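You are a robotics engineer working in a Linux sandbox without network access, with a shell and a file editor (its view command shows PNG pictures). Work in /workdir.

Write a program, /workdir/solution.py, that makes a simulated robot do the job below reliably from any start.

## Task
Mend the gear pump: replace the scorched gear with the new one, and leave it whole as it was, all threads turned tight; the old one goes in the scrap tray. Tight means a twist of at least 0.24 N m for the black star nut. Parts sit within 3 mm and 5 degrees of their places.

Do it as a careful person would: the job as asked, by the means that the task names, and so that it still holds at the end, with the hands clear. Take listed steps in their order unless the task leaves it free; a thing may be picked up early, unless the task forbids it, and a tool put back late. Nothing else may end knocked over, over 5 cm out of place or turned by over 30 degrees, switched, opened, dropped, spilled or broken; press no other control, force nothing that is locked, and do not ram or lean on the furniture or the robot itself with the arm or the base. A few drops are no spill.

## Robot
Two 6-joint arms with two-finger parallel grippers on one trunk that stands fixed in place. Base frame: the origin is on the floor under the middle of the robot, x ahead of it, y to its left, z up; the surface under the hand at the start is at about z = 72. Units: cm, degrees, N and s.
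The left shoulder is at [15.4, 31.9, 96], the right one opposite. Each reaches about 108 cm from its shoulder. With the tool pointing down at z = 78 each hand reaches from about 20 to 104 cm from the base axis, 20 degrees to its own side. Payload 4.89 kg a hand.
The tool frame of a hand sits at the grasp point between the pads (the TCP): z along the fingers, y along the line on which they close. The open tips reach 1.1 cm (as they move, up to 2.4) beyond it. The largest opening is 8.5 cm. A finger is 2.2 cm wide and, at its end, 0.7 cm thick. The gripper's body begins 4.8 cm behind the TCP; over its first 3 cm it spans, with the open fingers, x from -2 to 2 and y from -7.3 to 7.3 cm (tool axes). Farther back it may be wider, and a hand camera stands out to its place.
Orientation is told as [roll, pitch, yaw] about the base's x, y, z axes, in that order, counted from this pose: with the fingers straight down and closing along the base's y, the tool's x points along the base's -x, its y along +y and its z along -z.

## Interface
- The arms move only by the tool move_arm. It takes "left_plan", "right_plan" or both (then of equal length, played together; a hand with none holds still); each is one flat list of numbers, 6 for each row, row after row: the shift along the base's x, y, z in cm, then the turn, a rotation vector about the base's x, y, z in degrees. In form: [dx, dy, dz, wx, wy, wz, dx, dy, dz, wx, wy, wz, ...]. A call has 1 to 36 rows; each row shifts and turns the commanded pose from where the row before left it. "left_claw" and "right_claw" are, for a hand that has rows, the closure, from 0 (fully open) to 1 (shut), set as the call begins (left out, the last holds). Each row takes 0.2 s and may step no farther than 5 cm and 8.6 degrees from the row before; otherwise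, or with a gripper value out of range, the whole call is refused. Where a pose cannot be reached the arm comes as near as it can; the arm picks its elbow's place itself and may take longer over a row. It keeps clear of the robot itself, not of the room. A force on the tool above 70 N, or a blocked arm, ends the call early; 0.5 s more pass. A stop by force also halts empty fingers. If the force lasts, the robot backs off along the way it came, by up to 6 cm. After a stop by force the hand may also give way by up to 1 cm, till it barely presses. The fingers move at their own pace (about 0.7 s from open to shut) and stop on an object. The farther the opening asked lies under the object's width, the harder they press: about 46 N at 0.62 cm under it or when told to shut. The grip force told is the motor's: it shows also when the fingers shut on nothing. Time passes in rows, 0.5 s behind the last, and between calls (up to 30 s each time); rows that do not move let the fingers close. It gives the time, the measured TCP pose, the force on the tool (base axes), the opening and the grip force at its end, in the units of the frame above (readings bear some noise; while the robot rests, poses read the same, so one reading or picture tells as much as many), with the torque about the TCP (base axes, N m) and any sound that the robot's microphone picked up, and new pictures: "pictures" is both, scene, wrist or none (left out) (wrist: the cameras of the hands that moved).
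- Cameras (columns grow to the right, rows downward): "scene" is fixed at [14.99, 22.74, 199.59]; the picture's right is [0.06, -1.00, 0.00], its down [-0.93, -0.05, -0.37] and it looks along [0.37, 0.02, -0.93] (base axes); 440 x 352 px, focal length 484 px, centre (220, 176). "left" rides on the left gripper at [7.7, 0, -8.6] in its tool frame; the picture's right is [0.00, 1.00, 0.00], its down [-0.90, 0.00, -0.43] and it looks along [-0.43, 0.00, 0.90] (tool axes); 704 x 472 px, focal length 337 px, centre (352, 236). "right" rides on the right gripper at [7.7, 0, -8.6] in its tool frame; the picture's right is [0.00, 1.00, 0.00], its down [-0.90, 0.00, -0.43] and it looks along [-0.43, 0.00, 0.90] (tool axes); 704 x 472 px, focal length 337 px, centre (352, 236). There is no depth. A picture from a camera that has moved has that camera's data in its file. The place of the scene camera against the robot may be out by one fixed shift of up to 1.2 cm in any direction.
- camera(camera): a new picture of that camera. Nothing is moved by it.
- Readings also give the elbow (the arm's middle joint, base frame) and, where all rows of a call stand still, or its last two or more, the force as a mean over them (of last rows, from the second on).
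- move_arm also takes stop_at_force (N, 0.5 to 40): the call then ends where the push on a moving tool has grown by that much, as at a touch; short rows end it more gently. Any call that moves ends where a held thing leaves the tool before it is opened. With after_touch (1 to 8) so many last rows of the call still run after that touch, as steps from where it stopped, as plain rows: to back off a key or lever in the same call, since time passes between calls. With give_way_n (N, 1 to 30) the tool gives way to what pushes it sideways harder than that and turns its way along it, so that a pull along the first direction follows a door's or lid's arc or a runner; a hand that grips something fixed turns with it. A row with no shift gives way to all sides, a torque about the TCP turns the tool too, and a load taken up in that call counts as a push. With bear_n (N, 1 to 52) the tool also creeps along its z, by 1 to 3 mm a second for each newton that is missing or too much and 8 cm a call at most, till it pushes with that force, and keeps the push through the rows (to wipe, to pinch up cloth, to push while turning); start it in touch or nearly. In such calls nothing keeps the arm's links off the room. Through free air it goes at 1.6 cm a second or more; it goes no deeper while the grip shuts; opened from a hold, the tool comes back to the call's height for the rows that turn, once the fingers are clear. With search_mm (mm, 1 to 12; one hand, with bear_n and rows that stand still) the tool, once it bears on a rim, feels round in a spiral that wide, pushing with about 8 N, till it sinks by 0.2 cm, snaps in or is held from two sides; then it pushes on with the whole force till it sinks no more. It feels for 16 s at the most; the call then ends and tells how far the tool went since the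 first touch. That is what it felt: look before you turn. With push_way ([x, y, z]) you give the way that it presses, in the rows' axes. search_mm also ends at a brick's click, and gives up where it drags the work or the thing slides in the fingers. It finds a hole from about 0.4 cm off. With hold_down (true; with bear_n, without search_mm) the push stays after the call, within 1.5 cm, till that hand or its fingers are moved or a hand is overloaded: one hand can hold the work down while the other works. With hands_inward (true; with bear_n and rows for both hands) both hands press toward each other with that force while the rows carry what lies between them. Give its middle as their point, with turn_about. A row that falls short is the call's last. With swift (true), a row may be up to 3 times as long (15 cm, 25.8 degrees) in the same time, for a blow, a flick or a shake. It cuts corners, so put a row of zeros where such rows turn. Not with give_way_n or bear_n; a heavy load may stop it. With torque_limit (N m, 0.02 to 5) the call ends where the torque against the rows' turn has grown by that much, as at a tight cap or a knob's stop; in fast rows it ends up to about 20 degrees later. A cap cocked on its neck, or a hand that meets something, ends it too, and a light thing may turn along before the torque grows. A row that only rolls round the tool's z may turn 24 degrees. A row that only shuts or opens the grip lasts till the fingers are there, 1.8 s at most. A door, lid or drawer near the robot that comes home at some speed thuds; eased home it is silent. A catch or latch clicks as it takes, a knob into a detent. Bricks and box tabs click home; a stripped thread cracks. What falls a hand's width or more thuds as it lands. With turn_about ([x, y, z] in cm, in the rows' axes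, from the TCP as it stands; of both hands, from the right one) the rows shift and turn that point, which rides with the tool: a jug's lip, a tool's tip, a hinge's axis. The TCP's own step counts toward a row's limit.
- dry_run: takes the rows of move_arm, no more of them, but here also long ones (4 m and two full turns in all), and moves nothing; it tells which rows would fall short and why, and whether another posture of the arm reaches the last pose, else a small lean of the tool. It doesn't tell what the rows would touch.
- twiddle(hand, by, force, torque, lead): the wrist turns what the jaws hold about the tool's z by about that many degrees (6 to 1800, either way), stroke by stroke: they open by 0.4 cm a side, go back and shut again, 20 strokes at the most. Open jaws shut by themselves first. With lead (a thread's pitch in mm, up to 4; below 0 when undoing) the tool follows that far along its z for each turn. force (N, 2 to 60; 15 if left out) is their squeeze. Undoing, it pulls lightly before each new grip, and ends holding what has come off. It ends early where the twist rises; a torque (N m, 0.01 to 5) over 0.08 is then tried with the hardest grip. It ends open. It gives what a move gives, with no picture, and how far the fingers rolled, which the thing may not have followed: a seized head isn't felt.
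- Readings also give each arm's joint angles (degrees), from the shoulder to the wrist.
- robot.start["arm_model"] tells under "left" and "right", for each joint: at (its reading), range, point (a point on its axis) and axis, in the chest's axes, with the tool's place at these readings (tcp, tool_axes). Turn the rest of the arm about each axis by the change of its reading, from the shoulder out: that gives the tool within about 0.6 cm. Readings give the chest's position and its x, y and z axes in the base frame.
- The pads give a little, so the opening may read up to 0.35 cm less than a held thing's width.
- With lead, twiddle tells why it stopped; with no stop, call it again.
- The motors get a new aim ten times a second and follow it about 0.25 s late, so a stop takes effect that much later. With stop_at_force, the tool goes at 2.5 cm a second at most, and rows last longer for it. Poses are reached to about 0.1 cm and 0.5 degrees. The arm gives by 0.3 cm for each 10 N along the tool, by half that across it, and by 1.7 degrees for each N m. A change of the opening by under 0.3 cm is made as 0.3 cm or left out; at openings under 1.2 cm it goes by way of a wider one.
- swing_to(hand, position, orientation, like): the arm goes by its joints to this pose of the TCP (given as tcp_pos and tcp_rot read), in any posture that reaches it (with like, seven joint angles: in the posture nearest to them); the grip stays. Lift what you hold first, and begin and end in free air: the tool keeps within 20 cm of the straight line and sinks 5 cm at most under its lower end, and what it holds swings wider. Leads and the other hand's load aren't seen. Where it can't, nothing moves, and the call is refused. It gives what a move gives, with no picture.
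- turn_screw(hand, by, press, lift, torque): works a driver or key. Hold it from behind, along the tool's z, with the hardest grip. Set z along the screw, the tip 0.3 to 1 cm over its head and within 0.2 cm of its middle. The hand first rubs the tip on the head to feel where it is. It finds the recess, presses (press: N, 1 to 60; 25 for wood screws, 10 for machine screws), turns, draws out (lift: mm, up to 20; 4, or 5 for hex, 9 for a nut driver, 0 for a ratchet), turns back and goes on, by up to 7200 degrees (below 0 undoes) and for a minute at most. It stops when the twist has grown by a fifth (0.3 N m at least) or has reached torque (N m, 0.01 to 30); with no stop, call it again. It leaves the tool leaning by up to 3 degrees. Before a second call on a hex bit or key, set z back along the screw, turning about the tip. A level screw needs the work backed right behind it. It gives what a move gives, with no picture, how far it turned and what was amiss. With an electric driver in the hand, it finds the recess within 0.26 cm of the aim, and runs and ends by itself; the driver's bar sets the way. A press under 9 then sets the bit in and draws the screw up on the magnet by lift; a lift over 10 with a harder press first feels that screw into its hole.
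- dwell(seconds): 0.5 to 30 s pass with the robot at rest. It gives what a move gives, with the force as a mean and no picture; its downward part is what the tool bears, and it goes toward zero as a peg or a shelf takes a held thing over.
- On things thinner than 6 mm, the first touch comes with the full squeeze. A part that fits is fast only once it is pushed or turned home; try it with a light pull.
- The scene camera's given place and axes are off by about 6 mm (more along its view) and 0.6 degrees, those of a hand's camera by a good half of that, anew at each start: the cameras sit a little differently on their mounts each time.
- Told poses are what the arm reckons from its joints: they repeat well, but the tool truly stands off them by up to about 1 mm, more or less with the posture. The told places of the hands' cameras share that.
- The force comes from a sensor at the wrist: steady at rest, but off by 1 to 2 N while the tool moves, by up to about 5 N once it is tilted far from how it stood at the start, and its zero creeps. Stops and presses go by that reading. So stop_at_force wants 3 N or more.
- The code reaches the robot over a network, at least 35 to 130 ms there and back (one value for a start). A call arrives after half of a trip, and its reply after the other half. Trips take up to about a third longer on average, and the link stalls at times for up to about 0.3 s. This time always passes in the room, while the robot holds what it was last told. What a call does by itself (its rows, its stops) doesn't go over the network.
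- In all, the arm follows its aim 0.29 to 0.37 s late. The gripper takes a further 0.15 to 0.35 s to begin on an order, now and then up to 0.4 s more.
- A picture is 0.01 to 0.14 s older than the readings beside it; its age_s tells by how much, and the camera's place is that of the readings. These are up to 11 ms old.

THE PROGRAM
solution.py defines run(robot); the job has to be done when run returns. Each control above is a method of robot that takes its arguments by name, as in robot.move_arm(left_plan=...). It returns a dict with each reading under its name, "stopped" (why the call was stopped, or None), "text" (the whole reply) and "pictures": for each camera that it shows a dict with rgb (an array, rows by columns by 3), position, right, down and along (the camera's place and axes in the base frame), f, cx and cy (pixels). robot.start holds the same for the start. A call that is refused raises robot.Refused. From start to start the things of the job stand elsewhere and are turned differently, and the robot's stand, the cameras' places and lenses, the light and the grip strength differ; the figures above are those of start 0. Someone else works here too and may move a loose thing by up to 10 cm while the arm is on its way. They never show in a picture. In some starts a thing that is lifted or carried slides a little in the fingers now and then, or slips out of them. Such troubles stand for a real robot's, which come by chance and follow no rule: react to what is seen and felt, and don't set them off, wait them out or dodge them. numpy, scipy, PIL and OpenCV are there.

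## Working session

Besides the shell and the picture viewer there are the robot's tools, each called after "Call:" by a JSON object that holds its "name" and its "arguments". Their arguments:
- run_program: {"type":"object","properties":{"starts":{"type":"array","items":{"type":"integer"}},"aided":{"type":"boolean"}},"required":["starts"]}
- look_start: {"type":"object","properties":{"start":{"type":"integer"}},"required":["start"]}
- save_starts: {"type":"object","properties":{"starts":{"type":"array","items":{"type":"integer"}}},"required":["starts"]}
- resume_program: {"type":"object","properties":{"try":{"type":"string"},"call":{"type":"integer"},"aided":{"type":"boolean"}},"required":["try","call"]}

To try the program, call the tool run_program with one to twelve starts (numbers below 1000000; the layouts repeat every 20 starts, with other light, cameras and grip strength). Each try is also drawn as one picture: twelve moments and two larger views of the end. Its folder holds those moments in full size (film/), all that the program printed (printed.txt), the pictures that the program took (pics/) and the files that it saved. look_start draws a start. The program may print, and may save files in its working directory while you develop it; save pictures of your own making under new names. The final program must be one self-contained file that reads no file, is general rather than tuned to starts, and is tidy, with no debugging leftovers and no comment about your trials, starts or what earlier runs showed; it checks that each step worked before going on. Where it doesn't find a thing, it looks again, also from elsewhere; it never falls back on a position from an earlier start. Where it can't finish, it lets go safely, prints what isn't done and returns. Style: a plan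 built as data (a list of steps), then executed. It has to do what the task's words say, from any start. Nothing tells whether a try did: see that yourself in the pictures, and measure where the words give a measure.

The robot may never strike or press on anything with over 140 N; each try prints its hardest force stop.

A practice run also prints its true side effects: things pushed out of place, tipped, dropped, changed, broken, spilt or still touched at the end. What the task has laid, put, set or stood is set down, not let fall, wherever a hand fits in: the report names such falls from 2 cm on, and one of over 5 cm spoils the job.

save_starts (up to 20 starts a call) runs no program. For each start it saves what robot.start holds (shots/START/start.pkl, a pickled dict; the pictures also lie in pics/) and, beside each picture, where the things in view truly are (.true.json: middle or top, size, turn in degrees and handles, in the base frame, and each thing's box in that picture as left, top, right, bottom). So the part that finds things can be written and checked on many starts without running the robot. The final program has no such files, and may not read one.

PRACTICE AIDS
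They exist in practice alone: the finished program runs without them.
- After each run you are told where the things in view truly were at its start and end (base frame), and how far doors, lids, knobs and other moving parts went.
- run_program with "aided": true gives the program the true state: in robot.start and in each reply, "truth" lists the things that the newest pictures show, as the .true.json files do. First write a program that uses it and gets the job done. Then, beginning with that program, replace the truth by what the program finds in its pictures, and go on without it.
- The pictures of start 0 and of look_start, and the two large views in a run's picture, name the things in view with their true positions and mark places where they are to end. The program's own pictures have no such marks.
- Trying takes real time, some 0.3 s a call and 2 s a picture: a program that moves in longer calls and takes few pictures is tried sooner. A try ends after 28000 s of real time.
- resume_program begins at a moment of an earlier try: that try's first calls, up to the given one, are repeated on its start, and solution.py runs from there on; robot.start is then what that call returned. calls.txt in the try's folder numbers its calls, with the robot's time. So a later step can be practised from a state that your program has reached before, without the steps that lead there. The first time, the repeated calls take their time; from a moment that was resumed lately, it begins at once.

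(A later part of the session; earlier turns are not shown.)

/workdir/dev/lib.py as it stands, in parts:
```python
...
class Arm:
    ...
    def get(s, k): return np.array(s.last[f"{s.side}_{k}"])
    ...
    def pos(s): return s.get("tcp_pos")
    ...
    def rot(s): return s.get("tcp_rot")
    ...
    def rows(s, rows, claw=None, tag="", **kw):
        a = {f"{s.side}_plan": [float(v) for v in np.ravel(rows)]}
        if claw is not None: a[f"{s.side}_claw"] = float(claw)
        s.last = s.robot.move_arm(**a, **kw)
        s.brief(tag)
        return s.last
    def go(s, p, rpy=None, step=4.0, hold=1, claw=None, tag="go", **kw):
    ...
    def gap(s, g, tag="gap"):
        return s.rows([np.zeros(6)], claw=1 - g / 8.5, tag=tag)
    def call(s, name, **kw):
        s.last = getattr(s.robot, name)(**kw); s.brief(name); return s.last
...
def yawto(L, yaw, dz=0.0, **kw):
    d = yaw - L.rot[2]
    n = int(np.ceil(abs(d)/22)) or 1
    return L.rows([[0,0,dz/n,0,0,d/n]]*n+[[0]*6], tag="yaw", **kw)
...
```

```bash
cd /workdir
cat > dev/e8.py <<'EOF'
def run(robot):
    L, R = Arm(robot, "left"), Arm(robot, "right")
    quiet=L.brief; L.brief=lambda tag="": quiet(tag) if tag.startswith("*") else None
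    def T(r,*n):
        for t in r.get("truth",[]):
            if any(k in t["name"] for k in n) and t["centre"][2]>78: print("       ",t["name"],t["centre"],t["yaw"],t["tilt"])
    yawto(L,150)
    L.go([59.5,29.7,84.2],[0,0,150],hold=2); L.gap(0)
    for i in range(4):
        y=L.rot[2]; n=int((y+150)/10)
        r=L.rows([[0,0,-0.125*10/360,0,0,-10]]*n+[[0]*6]*2,torque_limit=0.2,tag="*turn"); T(r,"nut")
        if r["stopped"]: print(r["stopped"]); break
        L.gap(4.4); yawto(L,150); L.gap(0)
    for i in range(40):
        r=L.rows([[0,0,0,0,0,-2]]+[[0]*6]*4,tag="*step"); T(r,"nut")
        if abs(L.get("torque")[2])>0.9: break
        if i>22 : break
    print(r["text"])
EOF
cat dev/lib.py dev/e8.py > solution.py
```

```text
(no output)
```

Call:
{"name": "resume_program", "arguments": {"try": "runs/009_start0", "call": 488, "aided": true}}

```text
start 0: the program ran to its end; ended at 1044 s after 32 calls; force stops 0; side effects: gp nut0 is still touched; picture: runs/010_start0/film.png
truly, at the start (base frame, cm): new gear middle [57.6, 8.5, 75.5], turned -61.0 degrees; bronze wear plate middle [59.5, 25.0, 78.6], turned -90.0 degrees; gear pump cover middle [59.5, 25.0, 80.3], turned -90.0 degrees; black star nut middle [59.5, 29.7, 82.3], turned -90.0 degrees; black star nut middle [59.5, 20.3, 82.3], turned -90.0 degrees; scrap top [70.0, 47.0, 72.4], turned -90.0 degrees; wooden gear holder middle [57.6, 8.5, 72.9], turned -61.0 degrees; thin blue hose middle [59.2, -17.7, 72.4]; thin blue hose middle [48.5, -17.7, 72.4]; thin blue hose middle [69.9, -17.7, 72.4]
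truly, at the end (base frame, cm): bronze wear plate middle [59.5, 25.0, 78.6], turned -90.0 degrees; gear pump cover middle [59.5, 25.0, 80.3], turned -90.0 degrees; black star nut middle [59.5, 29.7, 82.3], turned 39.0 degrees; black star nut middle [47.6, 21.0, 73.0], turned 121.0 degrees; scorched gear middle [70.0, 47.1, 74.9], turned -72.0 degrees; scrap top [70.0, 47.0, 72.4], turned -90.0 degrees; scrap tray middle [70.0, 47.0, 73.5], turned -90.0 degrees; wooden gear holder middle [57.6, 8.5, 72.9], turned -61.0 degrees; gear pump leaflet middle [88.9, 20.3, 85.3], turned -96.0 degrees; blue hose coupler middle [46.2, -28.2, 72.8], turned -127.0 degrees; blue hose coupler middle [50.8, -28.2, 72.8], turned -146.0 degrees; blue hose coupler middle [56.9, -28.2, 72.8], turned -127.0 degrees; thin blue hose middle [48.5, -17.7, 72.4]; blue hose coupler middle [61.5, -28.2, 72.8], turned -146.0 degrees; thin blue hose middle [59.2, -17.7, 72.4]; blue hose coupler middle [67.6, -28.2, 72.8], turned -127.0 degrees
9.7, 82.3] 44.0 0
[*step] t=1030.5 pos=[59.5  29.73 84.01] rot=[ -0.3   0.3 -64.5] F=[-2.1  2.6  0.3] T=[ 0.23 -0.18  0.44] gap=3.24 grip=46.0 stop=None
        black star nut [59.5, 29.7, 82.3] 43.0 0
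[*step] t=1032.3 pos=[59.5  29.74 84.02] rot=[ -0.2   0.4 -66.4] F=[-2.3  0.  -0.8] T=[-0.06 -0.05  0.34] gap=3.24 grip=46.3 stop=None
        black star nut [59.5, 29.7, 82.3] 42.0 0
[*step] t=1034.0 pos=[59.51 29.72 84.01] rot=[ -0.2   0.1 -68.4] F=[-0.8 -0.6 -1.2] T=[-0.08  0.39  0.31] gap=3.28 grip=46.0 stop=None
        black star nut [59.5, 29.7, 82.3] 41.0 0
[*step] t=1035.7 pos=[59.51 29.73 84.01] rot=[ -0.2   0.2 -70.4] F=[ 1.9  0.4 -5.7] T=[-0.1   0.21  0.41] gap=3.28 grip=45.3 stop=None
        black star nut [59.5, 29.7, 82.3] 41.0 0
[*step] t=1037.3 pos=[59.51 29.73 84.01] rot=[ -0.2   0.2 -72.4] F=[-0.6  0.2 -2.1] T=[-0.1   0.39  0.27] gap=3.28 grip=45.5 stop=None
        black star nut [59.5, 29.7, 82.3] 40.0 0
[*step] t=1039.0 pos=[59.51 29.74 84.01] rot=[ -0.1   0.2 -74.6] F=[ 1.6  0.4 -5.6] T=[-0.01  0.05  0.3 ] gap=3.28 grip=45.6 stop=None
        black star nut [59.5, 29.7, 82.3] 40.0 0
[*step] t=1040.7 pos=[59.51 29.72 84.  ] rot=[ -0.2  -0.2 -76.9] F=[-1.9 -0.6 -1. ] T=[-0.03  0.19  0.19] gap=3.28 grip=46.0 stop=None
        black star nut [59.5, 29.7, 82.3] 40.0 0
[*step] t=1042.3 pos=[59.51 29.72 84.  ] rot=[ -0.1  -0.2 -78.6] F=[ 0.9 -0.2 -5.7] T=[ 0.07 -0.31  0.26] gap=3.28 grip=45.5 stop=None
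        black star nut [59.5, 29.7, 82.3] 39.0 0
[*step] t=1044.0 pos=[59.51 29.72 84.  ] rot=[ -0.1  -0.2 -80.9] F=[ 1.   0.4 -3. ] T=[-0.12  0.44  0.1 ] gap=3.28 grip=45.9 stop=None
        black star nut [59.5, 29.7, 82.3] 39.0 0
time_s: 1044.0
left_tcp_pos: [59.51, 29.72, 84.0]
left_tcp_rot: [-0.1, -0.2, -80.9]
left_ft_force: [1.0, 0.4, -3.0]
left_mean force: [-0.35, 0.13, -3.07]
left_torque: [-0.12, 0.44, 0.1]
left_finger_gap: 3.28
left_grip_force: 45.9
left_joint angles: [-1.3, 21.0, 0.0, 113.4, 134.4, 89.8, -82.2]
left_elbow: [21.2, 41.61, 135.71]
right_tcp_pos: [45.0, -30.03, 110.0]
right_tcp_rot: [0.0, 0.0, 0.0]
right_ft_force: [-0.6, -1.1, 0.0]
right_mean force: [-0.46, -1.09, -0.03]
right_torque: [0.13, -0.06, -0.01]
right_finger_gap: 8.53
right_grip_force: 0.1
right_joint angles: [-2.2, -14.4, 0.0, 108.8, 94.4, 90.0, -2.2]
right_elbow: [-4.61, -40.9, 137.19]
left joints allow a turn about the tool's z of: [90.0, -250.0]
chest position: [0.01, 0.03, 96.0]
chest axes: [[1.0, 0.0, -0.0002], [0.0, 1.0, -0.0001], [0.0002, 0.0001, 1.0]]
```

```bash
cd /workdir/runs/010_start0; sed '/^time_s/,$d' printed.txt | sed 's/ t=[0-9.]*//; s/ gap=.*//; s/black star nut//' | awk '/^\[/{if(l)print l; l=$0; next}{$1=$1; l=l" | "$0}END{print l}' | sed 's/  */ /g' | cut -c1-330; tail -1 calls.txt
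```

```text
[*turn] pos=[59.49 29.66 84.16] rot=[ -0.1 0.1 -140. ] F=[0.2 0.7 0.4] T=[-0.11 0.02 -0.04] | [59.5, 29.7, 82.3] -121.0 0
[*turn] pos=[59.5 29.69 84.17] rot=[ -0.2 0.1 -33.5] F=[0.9 1.6 0.4] T=[ 0.1 -0.16 -0.2 ] | [59.5, 29.7, 82.3] 60.0 0 | stopped in row 20 (left hand): the torque grew by the amount asked; the commanded pose is now the measured one
[*step] pos=[59.5 29.68 84.17] rot=[ -0.3 0.1 -35.1] F=[1.3 0.6 0.2] T=[-0.43 0.3 0.02] | [59.5, 29.7, 82.3] 59.0 0
[*step] pos=[59.5 29.69 84.16] rot=[ -0.2 0.2 -37. ] F=[0.9 0.7 0.1] T=[-0.24 0.29 0.04] | [59.5, 29.7, 82.3] 57.0 0
[*step] pos=[59.5 29.69 84.15] rot=[ -0.2 0.2 -38.9] F=[-1. 0.1 2. ] T=[0.01 0.23 0.05] | [59.5, 29.7, 82.3] 56.0 0
[*step] pos=[59.48 29.71 84.14] rot=[ -0.2 0.3 -40.7] F=[-1.6 0.8 1.9] T=[ 0.07 0.28 -0.04] | [59.5, 29.7, 82.3] 55.0 0
[*step] pos=[59.48 29.71 84.13] rot=[ -0.1 0.4 -42.8] F=[-1.3 0.2 1.7] T=[0.09 0.12 0.06] | [59.5, 29.7, 82.3] 55.0 0
[*step] pos=[59.48 29.74 84.12] rot=[ -0.3 0. -45. ] F=[ 2.3 0.5 -2.1] T=[-0.11 -0.07 0.1 ] | [59.5, 29.7, 82.3] 54.0 0
[*step] pos=[59.47 29.75 84.11] rot=[ -0.3 0.2 -46.8] F=[ 1. 0.9 -1.6] T=[-0.32 0.3 0.09] | [59.5, 29.7, 82.3] 54.0 0
[*step] pos=[59.47 29.75 84.1 ] rot=[ -0.3 0.3 -48.6] F=[0.3 0.7 0.1] T=[-0.19 0.35 0.06] | [59.5, 29.7, 82.3] 53.0 0
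[*step] pos=[59.47 29.75 84.09] rot=[ -0.2 0.3 -50.7] F=[-2.5 3. 0.2] T=[ 0.08 -0.14 0.22] | [59.5, 29.7, 82.3] 52.0 0
[*step] pos=[59.47 29.75 84.08] rot=[ -0.2 0.2 -52.7] F=[ 0.2 3.7 -2.2] T=[ 0.04 -0.22 0.27] | [59.5, 29.7, 82.3] 50.0 0
[*step] pos=[59.48 29.74 84.07] rot=[ -0.2 0.5 -54.6] F=[-0.1 3.4 -1.4] T=[ 0.06 -0.28 0.35] | [59.5, 29.7, 82.3] 49.0 0
[*step] pos=[59.48 29.74 84.07] rot=[ -0.2 0.4 -56.5] F=[-0.1 3.4 -1.6] T=[ 0.06 -0.35 0.39] | [59.5, 29.7, 82.3] 48.0 0
[*step] pos=[59.5 29.73 84.03] rot=[ -0.3 0.3 -58.5] F=[-2.7 3.1 0.2] T=[0.13 0.03 0.31] | [59.5, 29.7, 82.3] 46.0 0
[*step] pos=[59.5 29.73 84.02] rot=[ -0.3 0.4 -60.5] F=[ 0.5 0. -2.5] T=[ 0.09 -0.4 0.43] | [59.5, 29.7, 82.3] 45.0 0
[*step] pos=[59.5 29.73 84.02] rot=[ -0.3 0.4 -62.4] F=[ 1.3 -0.2 -0.1] T=[-0.13 0.51 0.31] | [59.5, 29.7, 82.3] 44.0 0
[*step] pos=[59.5 29.73 84.01] rot=[ -0.3 0.3 -64.5] F=[-2.1 2.6 0.3] T=[ 0.23 -0.18 0.44] | [59.5, 29.7, 82.3] 43.0 0
[*step] pos=[59.5 29.74 84.02] rot=[ -0.2 0.4 -66.4] F=[-2.3 0. -0.8] T=[-0.06 -0.05 0.34] | [59.5, 29.7, 82.3] 42.0 0
[*step] pos=[59.51 29.72 84.01] rot=[ -0.2 0.1 -68.4] F=[-0.8 -0.6 -1.2] T=[-0.08 0.39 0.31] | [59.5, 29.7, 82.3] 41.0 0
[*step] pos=[59.51 29.73 84.01] rot=[ -0.2 0.2 -70.4] F=[ 1.9 0.4 -5.7] T=[-0.1 0.21 0.41] | [59.5, 29.7, 82.3] 41.0 0
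[*step] pos=[59.51 29.73 84.01] rot=[ -0.2 0.2 -72.4] F=[-0.6 0.2 -2.1] T=[-0.1 0.39 0.27] | [59.5, 29.7, 82.3] 40.0 0
[*step] pos=[59.51 29.74 84.01] rot=[ -0.1 0.2 -74.6] F=[ 1.6 0.4 -5.6] T=[-0.01 0.05 0.3 ] | [59.5, 29.7, 82.3] 40.0 0
[*step] pos=[59.51 29.72 84. ] rot=[ -0.2 -0.2 -76.9] F=[-1.9 -0.6 -1. ] T=[-0.03 0.19 0.19] | [59.5, 29.7, 82.3] 40.0 0
[*step] pos=[59.51 29.72 84. ] rot=[ -0.1 -0.2 -78.6] F=[ 0.9 -0.2 -5.7] T=[ 0.07 -0.31 0.26] | [59.5, 29.7, 82.3] 39.0 0
[*step] pos=[59.51 29.72 84. ] rot=[ -0.1 -0.2 -80.9] F=[ 1. 0.4 -3. ] T=[-0.12 0.44 0.1 ] | [59.5, 29.7, 82.3] 39.0 0
520 1044.0 s move_arm
```

```bash
cd /workdir; cat > dev/e9.py <<'EOF'
def run(robot):
    L, R = Arm(robot, "left"), Arm(robot, "right")
    quiet=L.brief; L.brief=lambda tag="": quiet(tag) if tag.startswith(("*","tw")) else None
    def T(*n):
        r=robot.camera(camera="left")
        for t in r.get("truth",[]):
            if "nut" in t["name"] and t["centre"][2]>78: print("       ",t["centre"],t["yaw"],t["tilt"])
    yawto(L,100); T()
    for tq in (0.1,0.2,0.3,0.3,0.4,0.5,0.7,1.0):
        print("torque",tq)
        L.call("twiddle",hand="left",by=360,force=20,torque=tq,lead=1.25); T()
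EOF
cat dev/lib.py dev/e9.py > solution.py; sed -n 488,497p runs/010_start0/calls.txt
```

```text
488 977.0 s move_arm
489 979.2 s move_arm
490 980.7 s move_arm
491 982.6 s move_arm
492 990.3 s move_arm
493 992.4 s move_arm
494 996.1 s move_arm
495 998.2 s move_arm
496 1002.7 s move_arm
497 1004.4 s move_arm
```

Call:
{"name": "resume_program", "arguments": {"try": "runs/010_start0", "call": 493, "aided": true}}

```text
start 0: the program ran to its end; ended at 1191 s after 18 calls; force stops 0; side effects: none; picture: runs/011_start0/film.png
truly, at the start (base frame, cm): new gear middle [57.6, 8.5, 75.5], turned -61.0 degrees; bronze wear plate middle [59.5, 25.0, 78.6], turned -90.0 degrees; gear pump cover middle [59.5, 25.0, 80.3], turned -90.0 degrees; black star nut middle [59.5, 29.7, 82.3], turned -90.0 degrees; black star nut middle [59.5, 20.3, 82.3], turned -90.0 degrees; scrap top [70.0, 47.0, 72.4], turned -90.0 degrees; wooden gear holder middle [57.6, 8.5, 72.9], turned -61.0 degrees; thin blue hose middle [59.2, -17.7, 72.4]; thin blue hose middle [48.5, -17.7, 72.4]; thin blue hose middle [69.9, -17.7, 72.4]
truly, at the end (base frame, cm): bronze wear plate middle [59.5, 25.0, 78.6], turned -90.0 degrees; gear pump cover middle [59.5, 25.0, 80.3], turned -90.0 degrees; black star nut middle [59.5, 29.7, 82.3], turned 9.0 degrees; black star nut middle [47.6, 21.0, 73.0], turned 121.0 degrees; scorched gear middle [70.0, 47.1, 74.9], turned -72.0 degrees; scrap top [70.0, 47.0, 72.4], turned -90.0 degrees; scrap tray middle [70.0, 47.0, 73.5], turned -90.0 degrees; wooden gear holder middle [57.6, 8.5, 72.9], turned -61.0 degrees; gear pump leaflet middle [88.9, 20.3, 85.3], turned -96.0 degrees; blue hose coupler middle [46.2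, -28.2, 72.8], turned -127.0 degrees; blue hose coupler middle [50.8, -28.2, 72.8], turned -146.0 degrees; blue hose coupler middle [56.9, -28.2, 72.8], turned -127.0 degrees; thin blue hose middle [48.5, -17.7, 72.4]; blue hose coupler middle [61.5, -28.2, 72.8], turned -146.0 degrees; thin blue hose middle [59.2, -17.7, 72.4]; blue hose coupler middle [67.6, -28.2, 72.8], turned -127.0 degrees
        [59.5, 29.7, 82.3] -121.0 0
torque 0.1
[twiddle] t=1013.8 pos=[59.5  29.71 84.11] rot=[ -0.1  -0.3 -26.6] F=[ 0.5  0.9 -0.1] T=[-0.11  0.09 -0.03] gap=4.82 grip=0.0 stop=the twist at the wrist rose to the torqu
      | fingers rolled: 177.0
      | strokes: 3
      | stopped: the twist at the wrist rose to the torque asked for
        [59.5, 29.7, 82.3] 58.0 0
torque 0.2
[twiddle] t=1026.8 pos=[59.51 29.7  84.09] rot=[ -0.1  -0.3 -30. ] F=[0.1 0.1 0.1] T=[ 0.01  0.04 -0.02] gap=4.79 grip=0.0 stop=the twist at the wrist rose to the torqu
      | fingers rolled: 0.0
      | strokes: 2
      | stopped: the twist at the wrist rose to the torque asked for
        [59.5, 29.7, 82.3] 49.0 0
torque 0.3
[twiddle] t=1039.5 pos=[59.52 29.68 84.04] rot=[  0.1  -0.3 -32.4] F=[0.1 0.4 0.2] T=[-0.04  0.03 -0.02] gap=4.79 grip=0.0 stop=the twist at the wrist rose to the torqu
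      | fingers rolled: 0.0
      | strokes: 2
      | stopped: the twist at the wrist rose to the torque asked for
        [59.5, 29.7, 82.3] 44.0 0
torque 0.3
[twiddle] t=1052.5 pos=[59.54 29.67 84.  ] rot=[  0.   -0.3 -34.3] F=[-0.1  1.   0. ] T=[-0.12  0.01 -0.02] gap=4.79 grip=0.0 stop=the twist at the wrist rose to the torqu
      | fingers rolled: 0.0
      | strokes: 2
      | stopped: the twist at the wrist rose to the torque asked for
        [59.5, 29.7, 82.3] 43.0 0
torque 0.4
[twiddle] t=1065.5 pos=[59.55 29.66 83.99] rot=[  0.   -0.4 -37.1] F=[0.2 0.3 0.1] T=[-0.04  0.06 -0.02] gap=4.79 grip=0.0 stop=the twist at the wrist rose to the torqu
      | fingers rolled: 0.0
      | strokes: 2
      | stopped: the twist at the wrist rose to the torque asked for
        [59.5, 29.7, 82.3] 43.0 0
torque 0.5
[twiddle] t=1100.9 pos=[59.63 29.76 83.98] rot=[-0.1 -0.1 27. ] F=[0.2 0.4 0.3] T=[-0.04  0.05 -0.01] gap=4.82 grip=0.1 stop=the twist at the wrist rose to the torqu
      | fingers rolled: 111.0
      | strokes: 5
      | stopped: the twist at the wrist rose to the torque asked for
        [59.5, 29.7, 82.3] 35.0 0
torque 0.7
[twiddle] t=1141.0 pos=[59.3  29.57 83.96] rot=[   0.1    0.1 -174.1] F=[ 0.5  1.1 -0.3] T=[-0.12  0.09 -0.01] gap=4.82 grip=0.2 stop=None
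      | fingers rolled: 360.0
      | strokes: 6
        [59.5, 29.7, 82.3] 14.0 0
torque 1.0
[twiddle] t=1191.3 pos=[59.58 29.72 84.  ] rot=[-0.1 -0.3  8.6] F=[0.4 0.6 0.1] T=[-0.08  0.06 -0.02] gap=4.9 grip=0.1 stop=None
      | fingers rolled: 360.0
      | strokes: 5
        [59.5, 29.7, 82.3] 9.0 0
```

```bash
cd /workdir/runs/011_start0; cat printed.txt | cut -c1-250
```

```text
        [59.5, 29.7, 82.3] -121.0 0
torque 0.1
[twiddle] t=1013.8 pos=[59.5  29.71 84.11] rot=[ -0.1  -0.3 -26.6] F=[ 0.5  0.9 -0.1] T=[-0.11  0.09 -0.03] gap=4.82 grip=0.0 stop=the twist at the wrist rose to the torqu
      | fingers rolled: 177.0
      | strokes: 3
      | stopped: the twist at the wrist rose to the torque asked for
        [59.5, 29.7, 82.3] 58.0 0
torque 0.2
[twiddle] t=1026.8 pos=[59.51 29.7  84.09] rot=[ -0.1  -0.3 -30. ] F=[0.1 0.1 0.1] T=[ 0.01  0.04 -0.02] gap=4.79 grip=0.0 stop=the twist at the wrist rose to the torqu
      | fingers rolled: 0.0
      | strokes: 2
      | stopped: the twist at the wrist rose to the torque asked for
        [59.5, 29.7, 82.3] 49.0 0
torque 0.3
[twiddle] t=1039.5 pos=[59.52 29.68 84.04] rot=[  0.1  -0.3 -32.4] F=[0.1 0.4 0.2] T=[-0.04  0.03 -0.02] gap=4.79 grip=0.0 stop=the twist at the wrist rose to the torqu
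      | fingers rolled: 0.0
      | strokes: 2
      | stopped: the twist at the wrist rose to the torque asked for
        [59.5, 29.7, 82.3] 44.0 0
torque 0.3
[twiddle] t=1052.5 pos=[59.54 29.67 84.  ] rot=[  0.   -0.3 -34.3] F=[-0.1  1.   0. ] T=[-0.12  0.01 -0.02] gap=4.79 grip=0.0 stop=the twist at the wrist rose to the torqu
      | fingers rolled: 0.0
      | strokes: 2
      | stopped: the twist at the wrist rose to the torque asked for
        [59.5, 29.7, 82.3] 43.0 0
torque 0.4
[twiddle] t=1065.5 pos=[59.55 29.66 83.99] rot=[  0.   -0.4 -37.1] F=[0.2 0.3 0.1] T=[-0.04  0.06 -0.02] gap=4.79 grip=0.0 stop=the twist at the wrist rose to the torqu
      | fingers rolled: 0.0
      | strokes: 2
      | stopped: the twist at the wrist rose to the torque asked for
        [59.5, 29.7, 82.3] 43.0 0
torque 0.5
[twiddle] t=1100.9 pos=[59.63 29.76 83.98] rot=[-0.1 -0.1 27. ] F=[0.2 0.4 0.3] T=[-0.04  0.05 -0.01] gap=4.82 grip=0.1 stop=the twist at the wrist rose to the torqu
      | fingers rolled: 111.0
      | strokes: 5
      | stopped: the twist at the wrist rose to the torque asked for
        [59.5, 29.7, 82.3] 35.0 0
torque 0.7
[twiddle] t=1141.0 pos=[59.3  29.57 83.96] rot=[   0.1    0.1 -174.1] F=[ 0.5  1.1 -0.3] T=[-0.12  0.09 -0.01] gap=4.82 grip=0.2 stop=None
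      | fingers rolled: 360.0
      | strokes: 6
        [59.5, 29.7, 82.3] 14.0 0
torque 1.0
[twiddle] t=1191.3 pos=[59.58 29.72 84.  ] rot=[-0.1 -0.3  8.6] F=[0.4 0.6 0.1] T=[-0.08  0.06 -0.02] gap=4.9 grip=0.1 stop=None
      | fingers rolled: 360.0
      | strokes: 5
        [59.5, 29.7, 82.3] 9.0 0
```

```bash
cd /workdir; cat > dev/e10.py <<'EOF'
def run(robot):
    L, R = Arm(robot, "left"), Arm(robot, "right")
    L.brief=lambda tag="": None
    robot.camera(camera="left")
    def yaw(r):
        return [t["yaw"] for t in r.get("truth",[]) if "nut" in t["name"] and t["centre"][1]>25]
    L.gap(0)
    for d,n in ((3,18),(-3,26),(3,14)):
        for i in range(n):
            r=L.rows([[0,0,0,0,0,d]]); tz=[L.get("torque")[2]]; tx=[L.get("torque")[0]]
            for k in range(3):
                r=L.call("dwell",seconds=0.5); tz.append(L.get("torque")[2]); tx.append(L.get("torque")[0])
            print(d,L.rot[2],yaw(r),np.array(tz),"tx",np.array(tx),L.get("finger_gap"),L.pos[2])
EOF
cat dev/lib.py dev/e10.py > solution.py
```

```text
(no output)
```

Call:
{"name": "resume_program", "arguments": {"try": "runs/002_start0", "call": 26, "aided": true}}

```text
start 0: the program ran to its end; ended at 268 s after 234 calls; force stops 0; side effects: gp nut0 is still touched; picture: runs/012_start0/film.png
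truly, at the start (base frame, cm): new gear middle [57.6, 8.5, 75.5], turned -61.0 degrees; bronze wear plate middle [59.5, 25.0, 78.6], turned -90.0 degrees; gear pump cover middle [59.5, 25.0, 80.3], turned -90.0 degrees; black star nut middle [59.5, 29.7, 82.3], turned -90.0 degrees; black star nut middle [59.5, 20.3, 82.3], turned -90.0 degrees; scrap top [70.0, 47.0, 72.4], turned -90.0 degrees; wooden gear holder middle [57.6, 8.5, 72.9], turned -61.0 degrees; thin blue hose middle [59.2, -17.7, 72.4]; thin blue hose middle [48.5, -17.7, 72.4]; thin blue hose middle [69.9, -17.7, 72.4]
truly, at the end (base frame, cm): new gear middle [57.6, 8.5, 75.5], turned -61.0 degrees; bronze wear plate middle [59.5, 25.0, 78.6], turned -90.0 degrees; gear pump cover middle [59.5, 25.0, 80.3], turned -90.0 degrees; black star nut middle [59.5, 29.7, 82.3], turned -60.0 degrees; black star nut middle [59.5, 20.3, 82.3], turned -90.0 degrees; scrap top [70.0, 47.0, 72.4], turned -90.0 degrees; scrap tray middle [70.0, 47.0, 73.5], turned -90.0 degrees; wooden gear holder middle [57.6, 8.5, 72.9], turned -61.0 degrees; gear pump leaflet middle [88.9, 20.3, 85.3], turned -96.0 degrees; blue hose coupler middle [46.2, -28.2, 72.8], turned -127.0 degrees; blue hose coupler middle [50.8, -28.2, 72.8], turned -146.0 degrees; blue hose coupler middle [56.9, -28.2, 72.8], turned -127.0 degrees; thin blue hose middle [48.5, -17.7, 72.4]; blue hose coupler middle [61.5, -28.2, 72.8], turned -146.0 degrees; thin blue hose middle [59.2, -17.7, 72.4]; blue hose coupler middle [67.6, -28.2, 72.8], turned -127.0 degrees
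.    0.02 -0.04] 3.28 84.1
-3 24.1 [-66.0] [0.02 0.01 0.01 0.01] tx [-0.03 -0.01 -0.04 -0.01] 3.28 84.1
-3 20.9 [-69.0] [0.03 0.02 0.02 0.02] tx [ 0.02 -0.01 -0.02  0.01] 3.28 84.1
-3 18.0 [-72.0] [0.04 0.04 0.03 0.04] tx [0.   0.03 0.   0.02] 3.28 84.1
-3 15.3 [-75.0] [0.02 0.01 0.   0.01] tx [-0.03 -0.01 -0.02 -0.05] 3.28 84.1
-3 12.1 [-78.0] [0.04 0.02 0.03 0.03] tx [-0.02 -0.03 -0.03 -0.04] 3.28 84.1
-3 9.2 [-81.0] [0.03 0.02 0.03 0.02] tx [-0.04 -0.04 -0.04 -0.01] 3.28 84.09
-3 6.1 [-84.0] [0.02 0.   0.   0.  ] tx [-0.01 -0.02  0.   -0.03] 3.28 84.09
-3 2.9 [-87.0] [ 0.11  0.03 -0.07 -0.08] tx [-0.18 -0.25 -0.02  0.18] 3.28 84.07
-3 0.2 [-90.0] [ 0.15  0.   -0.05 -0.11] tx [-0.27  0.17  0.24  0.15] 3.28 84.04
-3 -3.0 [-92.0] [ 0.22  0.01  0.13 -0.14] tx [-0.11  0.3  -0.45 -0.05] 3.28 83.99
-3 -6.1 [-95.0] [-0.01  0.09 -0.08  0.17] tx [-0.44 -0.47 -0.47 -0.36] 3.28 83.99
-3 -8.8 [-97.0] [ 0.25 -0.14 -0.18 -0.08] tx [ 0.4   0.17  0.09 -0.39] 3.28 83.99
-3 -11.8 [-100.0] [ 0.27 -0.06 -0.06  0.06] tx [-0.34  0.32  0.48  0.38] 3.28 83.99
-3 -14.8 [-101.0] [0.39 0.32 0.17 0.11] tx [ 0.1   0.26 -0.37 -0.44] 3.28 83.99
-3 -17.9 [-101.0] [ 0.29  0.16  0.   -0.19] tx [ 0.17  0.33 -0.23 -0.01] 3.28 83.99
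-3 -21.0 [-102.0] [ 0.25  0.07 -0.12 -0.01] tx [ 0.02 -0.31  0.47  0.31] 3.24 84.0
-3 -23.9 [-102.0] [ 0.34  0.04 -0.05  0.16] tx [-0.1   0.37  0.28  0.28] 3.2 84.01
3 -21.2 [-99.0] [-0.25  0.11  0.12 -0.16] tx [ 0.43 -0.11 -0.49 -0.21] 3.2 84.01
3 -18.2 [-96.0] [-0.04 -0.11 -0.16  0.22] tx [-0.11  0.41 -0.4  -0.09] 3.2 84.01
3 -15.2 [-93.0] [-0.16 -0.04  0.17  0.17] tx [ 0.45  0.56  0.16 -0.27] 3.2 84.01
3 -12.1 [-90.0] [-0.12  0.1   0.   -0.14] tx [-0.15 -0.44  0.36  0.29] 3.2 84.01
3 -9.0 [-87.0] [-0.07  0.02  0.09  0.03] tx [-0.01  0.15 -0.16  0.14] 3.2 84.02
3 -6.2 [-84.0] [ 0.   -0.02  0.03  0.03] tx [-0.09  0.06 -0.12 -0.06] 3.2 84.02
3 -3.1 [-81.0] [-0.03 -0.03 -0.02 -0.02] tx [-0.02  0.01 -0.01  0.01] 3.2 84.02
3 0.1 [-78.0] [-0.04 -0.02 -0.02 -0.03] tx [-0.05 -0.08 -0.06 -0.01] 3.2 84.02
3 3.0 [-75.0] [-0.03 -0.02 -0.02 -0.02] tx [-0.02 -0.03 -0.01 -0.05] 3.2 84.02
3 5.8 [-72.0] [-0.04 -0.03 -0.02 -0.02] tx [ 0.    0.04  0.   -0.01] 3.2 84.02
3 8.9 [-69.0] [-0.02 -0.01 -0.01 -0.01] tx [-0.06 -0.01 -0.04 -0.04] 3.2 84.02
3 12.0 [-66.0] [-0.03 -0.02 -0.01 -0.02] tx [-0.02 -0.03 -0.04 -0.05] 3.2 84.02
3 14.9 [-63.0] [-0.04 -0.04 -0.03 -0.02] tx [0.01 0.03 0.03 0.03] 3.2 84.03
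3 17.8 [-60.0] [-0.02 -0.01 -0.02 -0.01] tx [ 0.01 -0.04  0.    0.01] 3.2 84.03
```

```bash
cd /workdir/runs/012_start0; head -22 printed.txt | cut -c1-250
```

```text
3 3.0 [-87.0] [ 0.03 -0.04 -0.05  0.02] tx [-0.12  0.41  0.08 -0.26] 3.28 84.11
3 6.0 [-84.0] [-0.05  0.   -0.01 -0.01] tx [ 0.18  0.01 -0.04 -0.04] 3.28 84.11
3 8.7 [-81.0] [-0.02  0.   -0.01 -0.01] tx [-0.04 -0.04 -0.05 -0.01] 3.28 84.11
3 12.0 [-78.0] [-0.02 -0.01 -0.01 -0.01] tx [ 0.01  0.01 -0.01  0.  ] 3.28 84.11
3 14.8 [-75.0] [-0.03 -0.02 -0.01 -0.03] tx [-0.04 -0.07 -0.08 -0.04] 3.28 84.11
3 17.9 [-72.0] [-0.02 -0.01  0.    0.  ] tx [ 0.02  0.   -0.01  0.  ] 3.28 84.11
3 21.0 [-69.0] [-0.03 -0.02 -0.01 -0.02] tx [-0.01 -0.01 -0.01 -0.03] 3.28 84.11
3 24.1 [-66.0] [-0.02 -0.02 -0.02 -0.02] tx [ 0.02  0.01 -0.02  0.01] 3.28 84.11
3 27.0 [-63.0] [-0.03 -0.01 -0.01  0.  ] tx [-0.04 -0.02 -0.04 -0.07] 3.28 84.11
3 29.7 [-60.0] [-0.03 -0.02 -0.02 -0.02] tx [-0.07 -0.07 -0.06 -0.04] 3.28 84.11
3 32.8 [-57.0] [-0.03 -0.01 -0.01 -0.02] tx [ 0.02  0.    0.01 -0.01] 3.28 84.12
3 36.0 [-54.0] [-0.03 -0.01 -0.01 -0.01] tx [-0.03 -0.03 -0.02 -0.06] 3.28 84.12
3 38.9 [-51.0] [-0.03 -0.03 -0.03 -0.03] tx [-0.01  0.02  0.02  0.03] 3.28 84.12
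3 42.1 [-48.0] [-0.03 -0.03 -0.03 -0.03] tx [ 0.03 -0.01  0.01  0.  ] 3.28 84.12
3 45.0 [-45.0] [-0.03 -0.01 -0.01  0.  ] tx [-0.01 -0.04  0.   -0.06] 3.28 84.12
3 47.9 [-42.0] [-0.02 -0.03 -0.02 -0.02] tx [ 0.03 -0.01 -0.01  0.  ] 3.28 84.12
3 51.0 [-39.0] [-0.03 -0.01 -0.02 -0.02] tx [-0.01  0.01  0.01  0.01] 3.28 84.12
3 53.8 [-36.0] [-0.02  0.   -0.01  0.  ] tx [ 0.01 -0.01 -0.01 -0.02] 3.28 84.12
-3 51.0 [-39.0] [0.03 0.01 0.02 0.01] tx [-0.04 -0.04 -0.06 -0.03] 3.28 84.12
-3 48.0 [-42.0] [0.03 0.02 0.02 0.02] tx [ 0.   -0.01  0.01 -0.01] 3.28 84.12
-3 45.1 [-45.0] [0.04 0.02 0.03 0.03] tx [ 0.   -0.01 -0.05 -0.02] 3.28 84.11
-3 42.3 [-48.0] [0.02 0.   0.01 0.  ] tx [-0.01 -0.01  0.   -0.02] 3.28 84.11
```

```bash
cd /workdir
cat > dev/a1.py <<'EOF'
import pickle, time
import numpy as np
from scipy.spatial.transform import Rotation as Rot
np.set_printoptions(suppress=True, precision=2, linewidth=200)
DOWN = np.diag([-1.0, 1.0, -1.0])
def axes(rpy): return Rot.from_euler("xyz", rpy, degrees=True).as_matrix() @ DOWN
class Arm:
    def __init__(s, robot, side):
        s.robot, s.side, s.last = robot, side, robot.start
        s.n=0; s.sync(); s.truth={}; s.held=None
    def get(s, k): return np.array(s.last[f"{s.side}_{k}"])
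    def sync(s): s.p=s.get("tcp_pos"); s.e=s.get("tcp_rot")
    def rows(s, rows, gap=None, tag="", **kw):
        a = {f"{s.side}_plan": [float(v) for v in np.ravel(rows)]}
        if gap is not None: a[f"{s.side}_claw"] = float(1-gap/8.5)
        r=s.last = s.robot.move_arm(**a, **kw)
        extra=[l[:200] for l in r["text"].split("\n") if not l.startswith(("left_","right_","chest","time_s","left joints","right joints"))]
        T=""
        if s.held:
            c=[t for t in r.get("truth",[]) if s.held in t["name"] and "centre" in t]
            if c:
                t=min(c,key=lambda t:np.linalg.norm(np.array(t["centre"])-s.get("tcp_pos")))
                T=f"HELD {s.held} {axes(s.get('tcp_rot')).T@(np.array(t['centre'])-s.get('tcp_pos'))} yaw {t['yaw']} tilt {t['tilt']}"
        print(f"[{tag}] t={r['time_s']} p={s.get('tcp_pos')} r={s.get('tcp_rot')} F={s.get('ft_force')} Tz={s.get('torque')[2]} g={s.get('finger_gap')}/{s.get('grip_force')} {T}",*extra)
        return r
    def go(s, p=None, e=None, step=4.0, gap=None, tag="go", fine=True, **kw):
        p=s.p if p is None else np.array(p,float); e=s.e if e is None else np.array(e,float)
        d=p-s.p; de=e-s.e
        roll=np.linalg.norm(d)<1e-6 and np.abs(de[:2]).max()<1e-6 and np.abs(e[:2]).max()<.01
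        n=int(max(1,np.ceil(np.linalg.norm(d)/step),np.ceil(np.linalg.norm(de)/(22 if roll else 7.5))))
        u=list(np.arange(n+1)/n)
        big=max(np.linalg.norm(d)/n/0.3,np.linalg.norm(de)/n/1.5)
        if fine and big>1.6: u.insert(-1,1-1/n/big)
        rows=[np.r_[d*(b-a),Rot.from_matrix(axes(s.e+de*b)@axes(s.e+de*a).T).as_rotvec(degrees=True)] for a,b in zip(u,u[1:])]
        s.p,s.e=p,e
        while rows:
            r=s.rows(rows[:36],gap,tag,**kw); rows=rows[36:]
            if r["stopped"]:
                y=s.e[2]; s.sync(); s.e[2]+=360*round((y-s.e[2])/360); break
        return r
    def gap(s,g): return s.rows([np.zeros(6)],g,"gap")
    def exact(s,p,e):
        p=np.array(p,float); e=np.array(e,float)
        s.go(p+[0,0,.3],e); s.go(p,e)
        s.p=s.get("tcp_pos"); y=s.e[2]; s.e=s.get("tcp_rot"); s.e[2]+=360*round((y-s.e[2])/360)
        if np.abs(s.p-p).max()>.035 or np.abs(s.e-e).max()>.15: s.go(p+[0,0,.3],e); s.go(p,e)
    def look(s, name):
        r = s.robot.camera(camera=s.side)
        p = dict(r["pictures"][s.side]); p["truth"] = r.get("truth"); p["tcp"] = s.get("tcp_pos"); p["rot"] = s.get("tcp_rot"); p["gap"] = s.get("finger_gap")
        s.n+=1; pickle.dump(p, open(f"{s.n:02d}_{name}.pkl", "wb")); s.seen=p["truth"]
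        for t in s.seen:
            if "centre" in t and "hose" not in t["name"] and "nut" not in t["name"]:
                o=s.truth.get(t["name"])
                if o and np.linalg.norm(np.subtract(o,t["centre"]))>1 and t["name"] in ("wooden gear holder","scrap tray","gear pump leaflet"): print("MOVED",t["name"],o,t["centre"],"at",name)
                s.truth[t["name"]]=t["centre"]
        return p
    def find(s,name,near):
        c=[t for t in s.seen if name in t["name"] and "centre" in t]
        if not c: raise Exception("not seen "+name)
        t=min(c,key=lambda t:np.linalg.norm(np.array(t["centre"])[:2]-near[:2]))
        if np.linalg.norm(np.array(t["centre"])[:2]-near[:2])>.5: print("MOVED",name,near,t["centre"])
        return t
class Lost(Exception): pass
def run(robot):
    L, R = Arm(robot, "left"), Arm(robot, "right")
    try: job(robot,L,R)
    except Lost as e:
        print("LOST",e); time.sleep(2); L.held=None; L.go([L.p[0]-4,L.p[1],98],[0,0,0],gap=8.5); L.look("lost")
        for t in L.seen:
            if "hose" not in t["name"]: print("   ",t["name"],t.get("centre"),t.get("yaw"),t.get("tilt"))
def job(robot,L,R):
    T=lambda n:[t for t in robot.start["truth"] if t["name"]==n]
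    c=np.array(T("gear pump cover")[0]["centre"]); c[2]=0; g0=np.array(T("new gear")[0]["centre"])
    for t in robot.start["truth"]:
        if "centre" in t: L.truth[t["name"]]=t["centre"]
    R.go([40,-42,112],[0,0,0])
    L.go(c+[-8,0,104],[0,0,0]); L.look("survey")
    L.go(c+[0,0,92],[0,0,0]); L.look("cal0")
    L.go(c+[3,0,88],[0,25,0]); L.look("cal1")
    L.go(c+[0,0,88],[0,0,90]); L.look("cal2")
    L.go(c+[0,0,88],[0,0,-90]); L.look("cal3")
    L.go(c+[-2,0,88],[0,-15,0]); L.look("cal4")
    def check(name,w):
        if abs(L.get("finger_gap")-w)>.4: raise Lost(name)
    def carry(name,w,to,yaw,tag):
        L.go([L.p[0],L.p[1],87.5],step=2); L.look(tag+"_lifted"); check(name,w)
        L.go([to[0],to[1],87.5],[0,0,yaw],step=3); L.look(tag+"_carried"); check(name,w)
    def put(name,w,z,tag,op):
        L.go([L.p[0],L.p[1],z+1],step=2.5); check(name,w); L.go(L.p-[0,0,1.6],step=.15,stop_at_force=4,tag="put")
        z=L.p.copy(); L.gap(op); L.held=None; L.go(L.p+[0,0,7]); L.look(tag+"_put"); L.go([L.p[0],L.p[1],88]); return z
    def pick(name,near,z,yaw,op,tag):
        L.go([near[0],near[1],88],[0,0,yaw],gap=op); L.go([near[0],near[1],min(88,z+8)]); L.look(tag+"_hover")
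        t=L.find(name,near); p=np.array(t["centre"]); 
        if np.linalg.norm(p[:2]-near[:2])>1:
            L.go([p[0],p[1],min(88,z+8)]); L.look(tag+"_hover"); t=L.find(name,p); p=np.array(t["centre"])
        L.go([p[0],p[1],z+3]); L.go([p[0],p[1],z],step=.4,stop_at_force=6); L.look(tag+"_around"); L.find(name,p)
        L.held=name; L.gap(0); return t
    spots={}
    for k,(sy,spot) in enumerate(((4.7,[-2,14,0]),(-4.7,[-2,21,0]))):
        pick("nut",c+[0,sy,0],84.1,0,4.6,f"nut{k}")
        j1=L.get("joint angles")[0]; lo,hi=-160-j1,160-j1
        for i in range(8):
            L.gap(4.4); L.go(None,[0,0,lo]); L.gap(0)
            n=15; L.rows([[0,0,.125*320/360/n,0,0,320/n]]*n,tag="undo"); L.p=L.p+[0,0,.125*320/360]; L.e=L.e+[0,0,320]
            if i>=5:
                L.go(L.p+[0,0,.3],step=.15,tag="pull")
                if L.get("ft_force")[2]>-3: break
                L.go(L.p-[0,0,.3],step=.15)
        L.go(L.p+[0,0,1.5],step=.5); L.go(None,[0,0,0])
        carry("nut",3.26,c+spot,0,f"nut{k}"); spots[k]=put("nut",3.26,75,f"nut{k}",4.6)
    for name,w,z,zt,spot in (("cover",5.2,81.6,74.6,[-13.5,-7.5,0]),("plate",5.8,80.3,74.1,[-13.5,7.5,0])):
        pick(name,c,z,-90,7.4,name); L.go(L.p+[0,0,4.5],step=.5)
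        carry(name,w,c+spot,-90,name); spots[name]=put(name,w,zt,name,7.4)
    L.go(c+[0,0,88],[0,0,0]); L.look("open0")
    side=np.sign(np.array([t for t in L.seen if "scorched" in t["name"]][0]["centre"])[1]-c[1]); print("SIDE",side,[(t["name"],t["yaw"]) for t in L.seen if t["name"].endswith("gear")])
    gp=c+[0,side*1.65,0]
    pick("scorched",gp,81.0,-90,3.5,"old"); L.go(L.p+[0,0,3],step=.5)
    tray=np.array(L.truth["scrap tray"]); carry("scorched",1.2,tray,-90,"old"); tray=np.array(L.truth["scrap tray"]); L.go([tray[0],tray[1],87.5]); put("scorched",1.2,77.6,"old",3.5)
    L.go(gp+[0,0,88],[0,0,-90]); L.look("empty"); drive=[t for t in L.seen if "drive" in t["name"]][0]["yaw"]
    t=pick("new gear",np.array(L.truth["new gear"]),78.2,-90,3.5,"new"); L.go(L.p+[0,0,2],step=.5)
    d=((-90+18-(drive+90))-t["yaw"]+18)%36-18
    carry("new gear",1.2,gp,-90+d,"new")
    def fit(name,w,p,yaw,top,z,op,tag):
        t=L.find(name,L.p); off=np.array(t["centre"])-L.get("tcp_pos"); off=np.where(np.abs(off)>.12,off,0)
        L.exact([p[0]-off[0],p[1]-off[1],top],[0,0,yaw]); L.look(tag+"_over"); check(name,w)
        L.go([L.p[0],L.p[1],z-.4],step=.2,stop_at_force=5,tag="FIT")
        if L.p[2]>z+.3: raise Lost("fit "+name)
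        if op: L.gap(op); L.held=None; L.go(L.p+[0,0,6]); L.look(tag+"_done"); L.go([L.p[0],L.p[1],88])
    fit("new gear",1.2,gp,-90+d,84,81.0,3.5,"new")
    for name,w,z,top in (("plate",5.8,80.35,85.2),("cover",5.2,81.6,85.7)):
        pick(name,spots[name],spots[name][2],-90,7.4,name+"2"); carry(name,w,c,-90,name+"2"); fit(name,w,c,-90,top,z,7.4,name+"2")
    for k,sy in ((1,-4.7),(0,4.7)):
        pick("nut",spots[k],74.9,0,4.6,f"nutb{k}"); carry("nut",3.26,c+[0,sy,0],0,f"nutb{k}")
        j1=L.get("joint angles")[0]; lo,hi=-160-j1,160-j1
        L.go(None,[0,0,hi]); fit("nut",3.26,c+[0,sy,0],hi,86,84.9,None,f"nutb{k}"); L.go(L.p-[0,0,.15])
        for i in range(9):
            n=16 if i<5 else 32
            r=L.rows([[0,0,-.125*320/360/n,0,0,-320/n]]*n,tag="screw",torque_limit=.25); 
            if r["stopped"]: break
            L.p=L.p-[0,0,.125*320/360]; L.e=L.e-[0,0,320]
            L.gap(4.4); L.go(None,[0,0,hi]); L.gap(0)
        L.sync(); L.e[2]=L.get("joint angles")[6]-L.get("joint angles")[0]; L.e[2]=L.get("tcp_rot")[2]+360*round((L.e[2]-L.get("tcp_rot")[2])/360)
        for i in range(3):
            L.gap(4.4); L.go(None,[0,0,70]); L.gap(0)
            r=L.rows([[0,0,0,0,0,-3]]*36,tag="TIGHT",torque_limit=.5); L.sync()
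        L.gap(4.6); L.held=None; L.go(L.p+[0,0,5]); L.go(None,[0,0,0]); L.look(f"nutb{k}_done")
    L.go(c+[-4,0,96],[0,0,0]); L.look("end")
EOF
cp dev/a1.py solution.py
```

```text
(no output)
```

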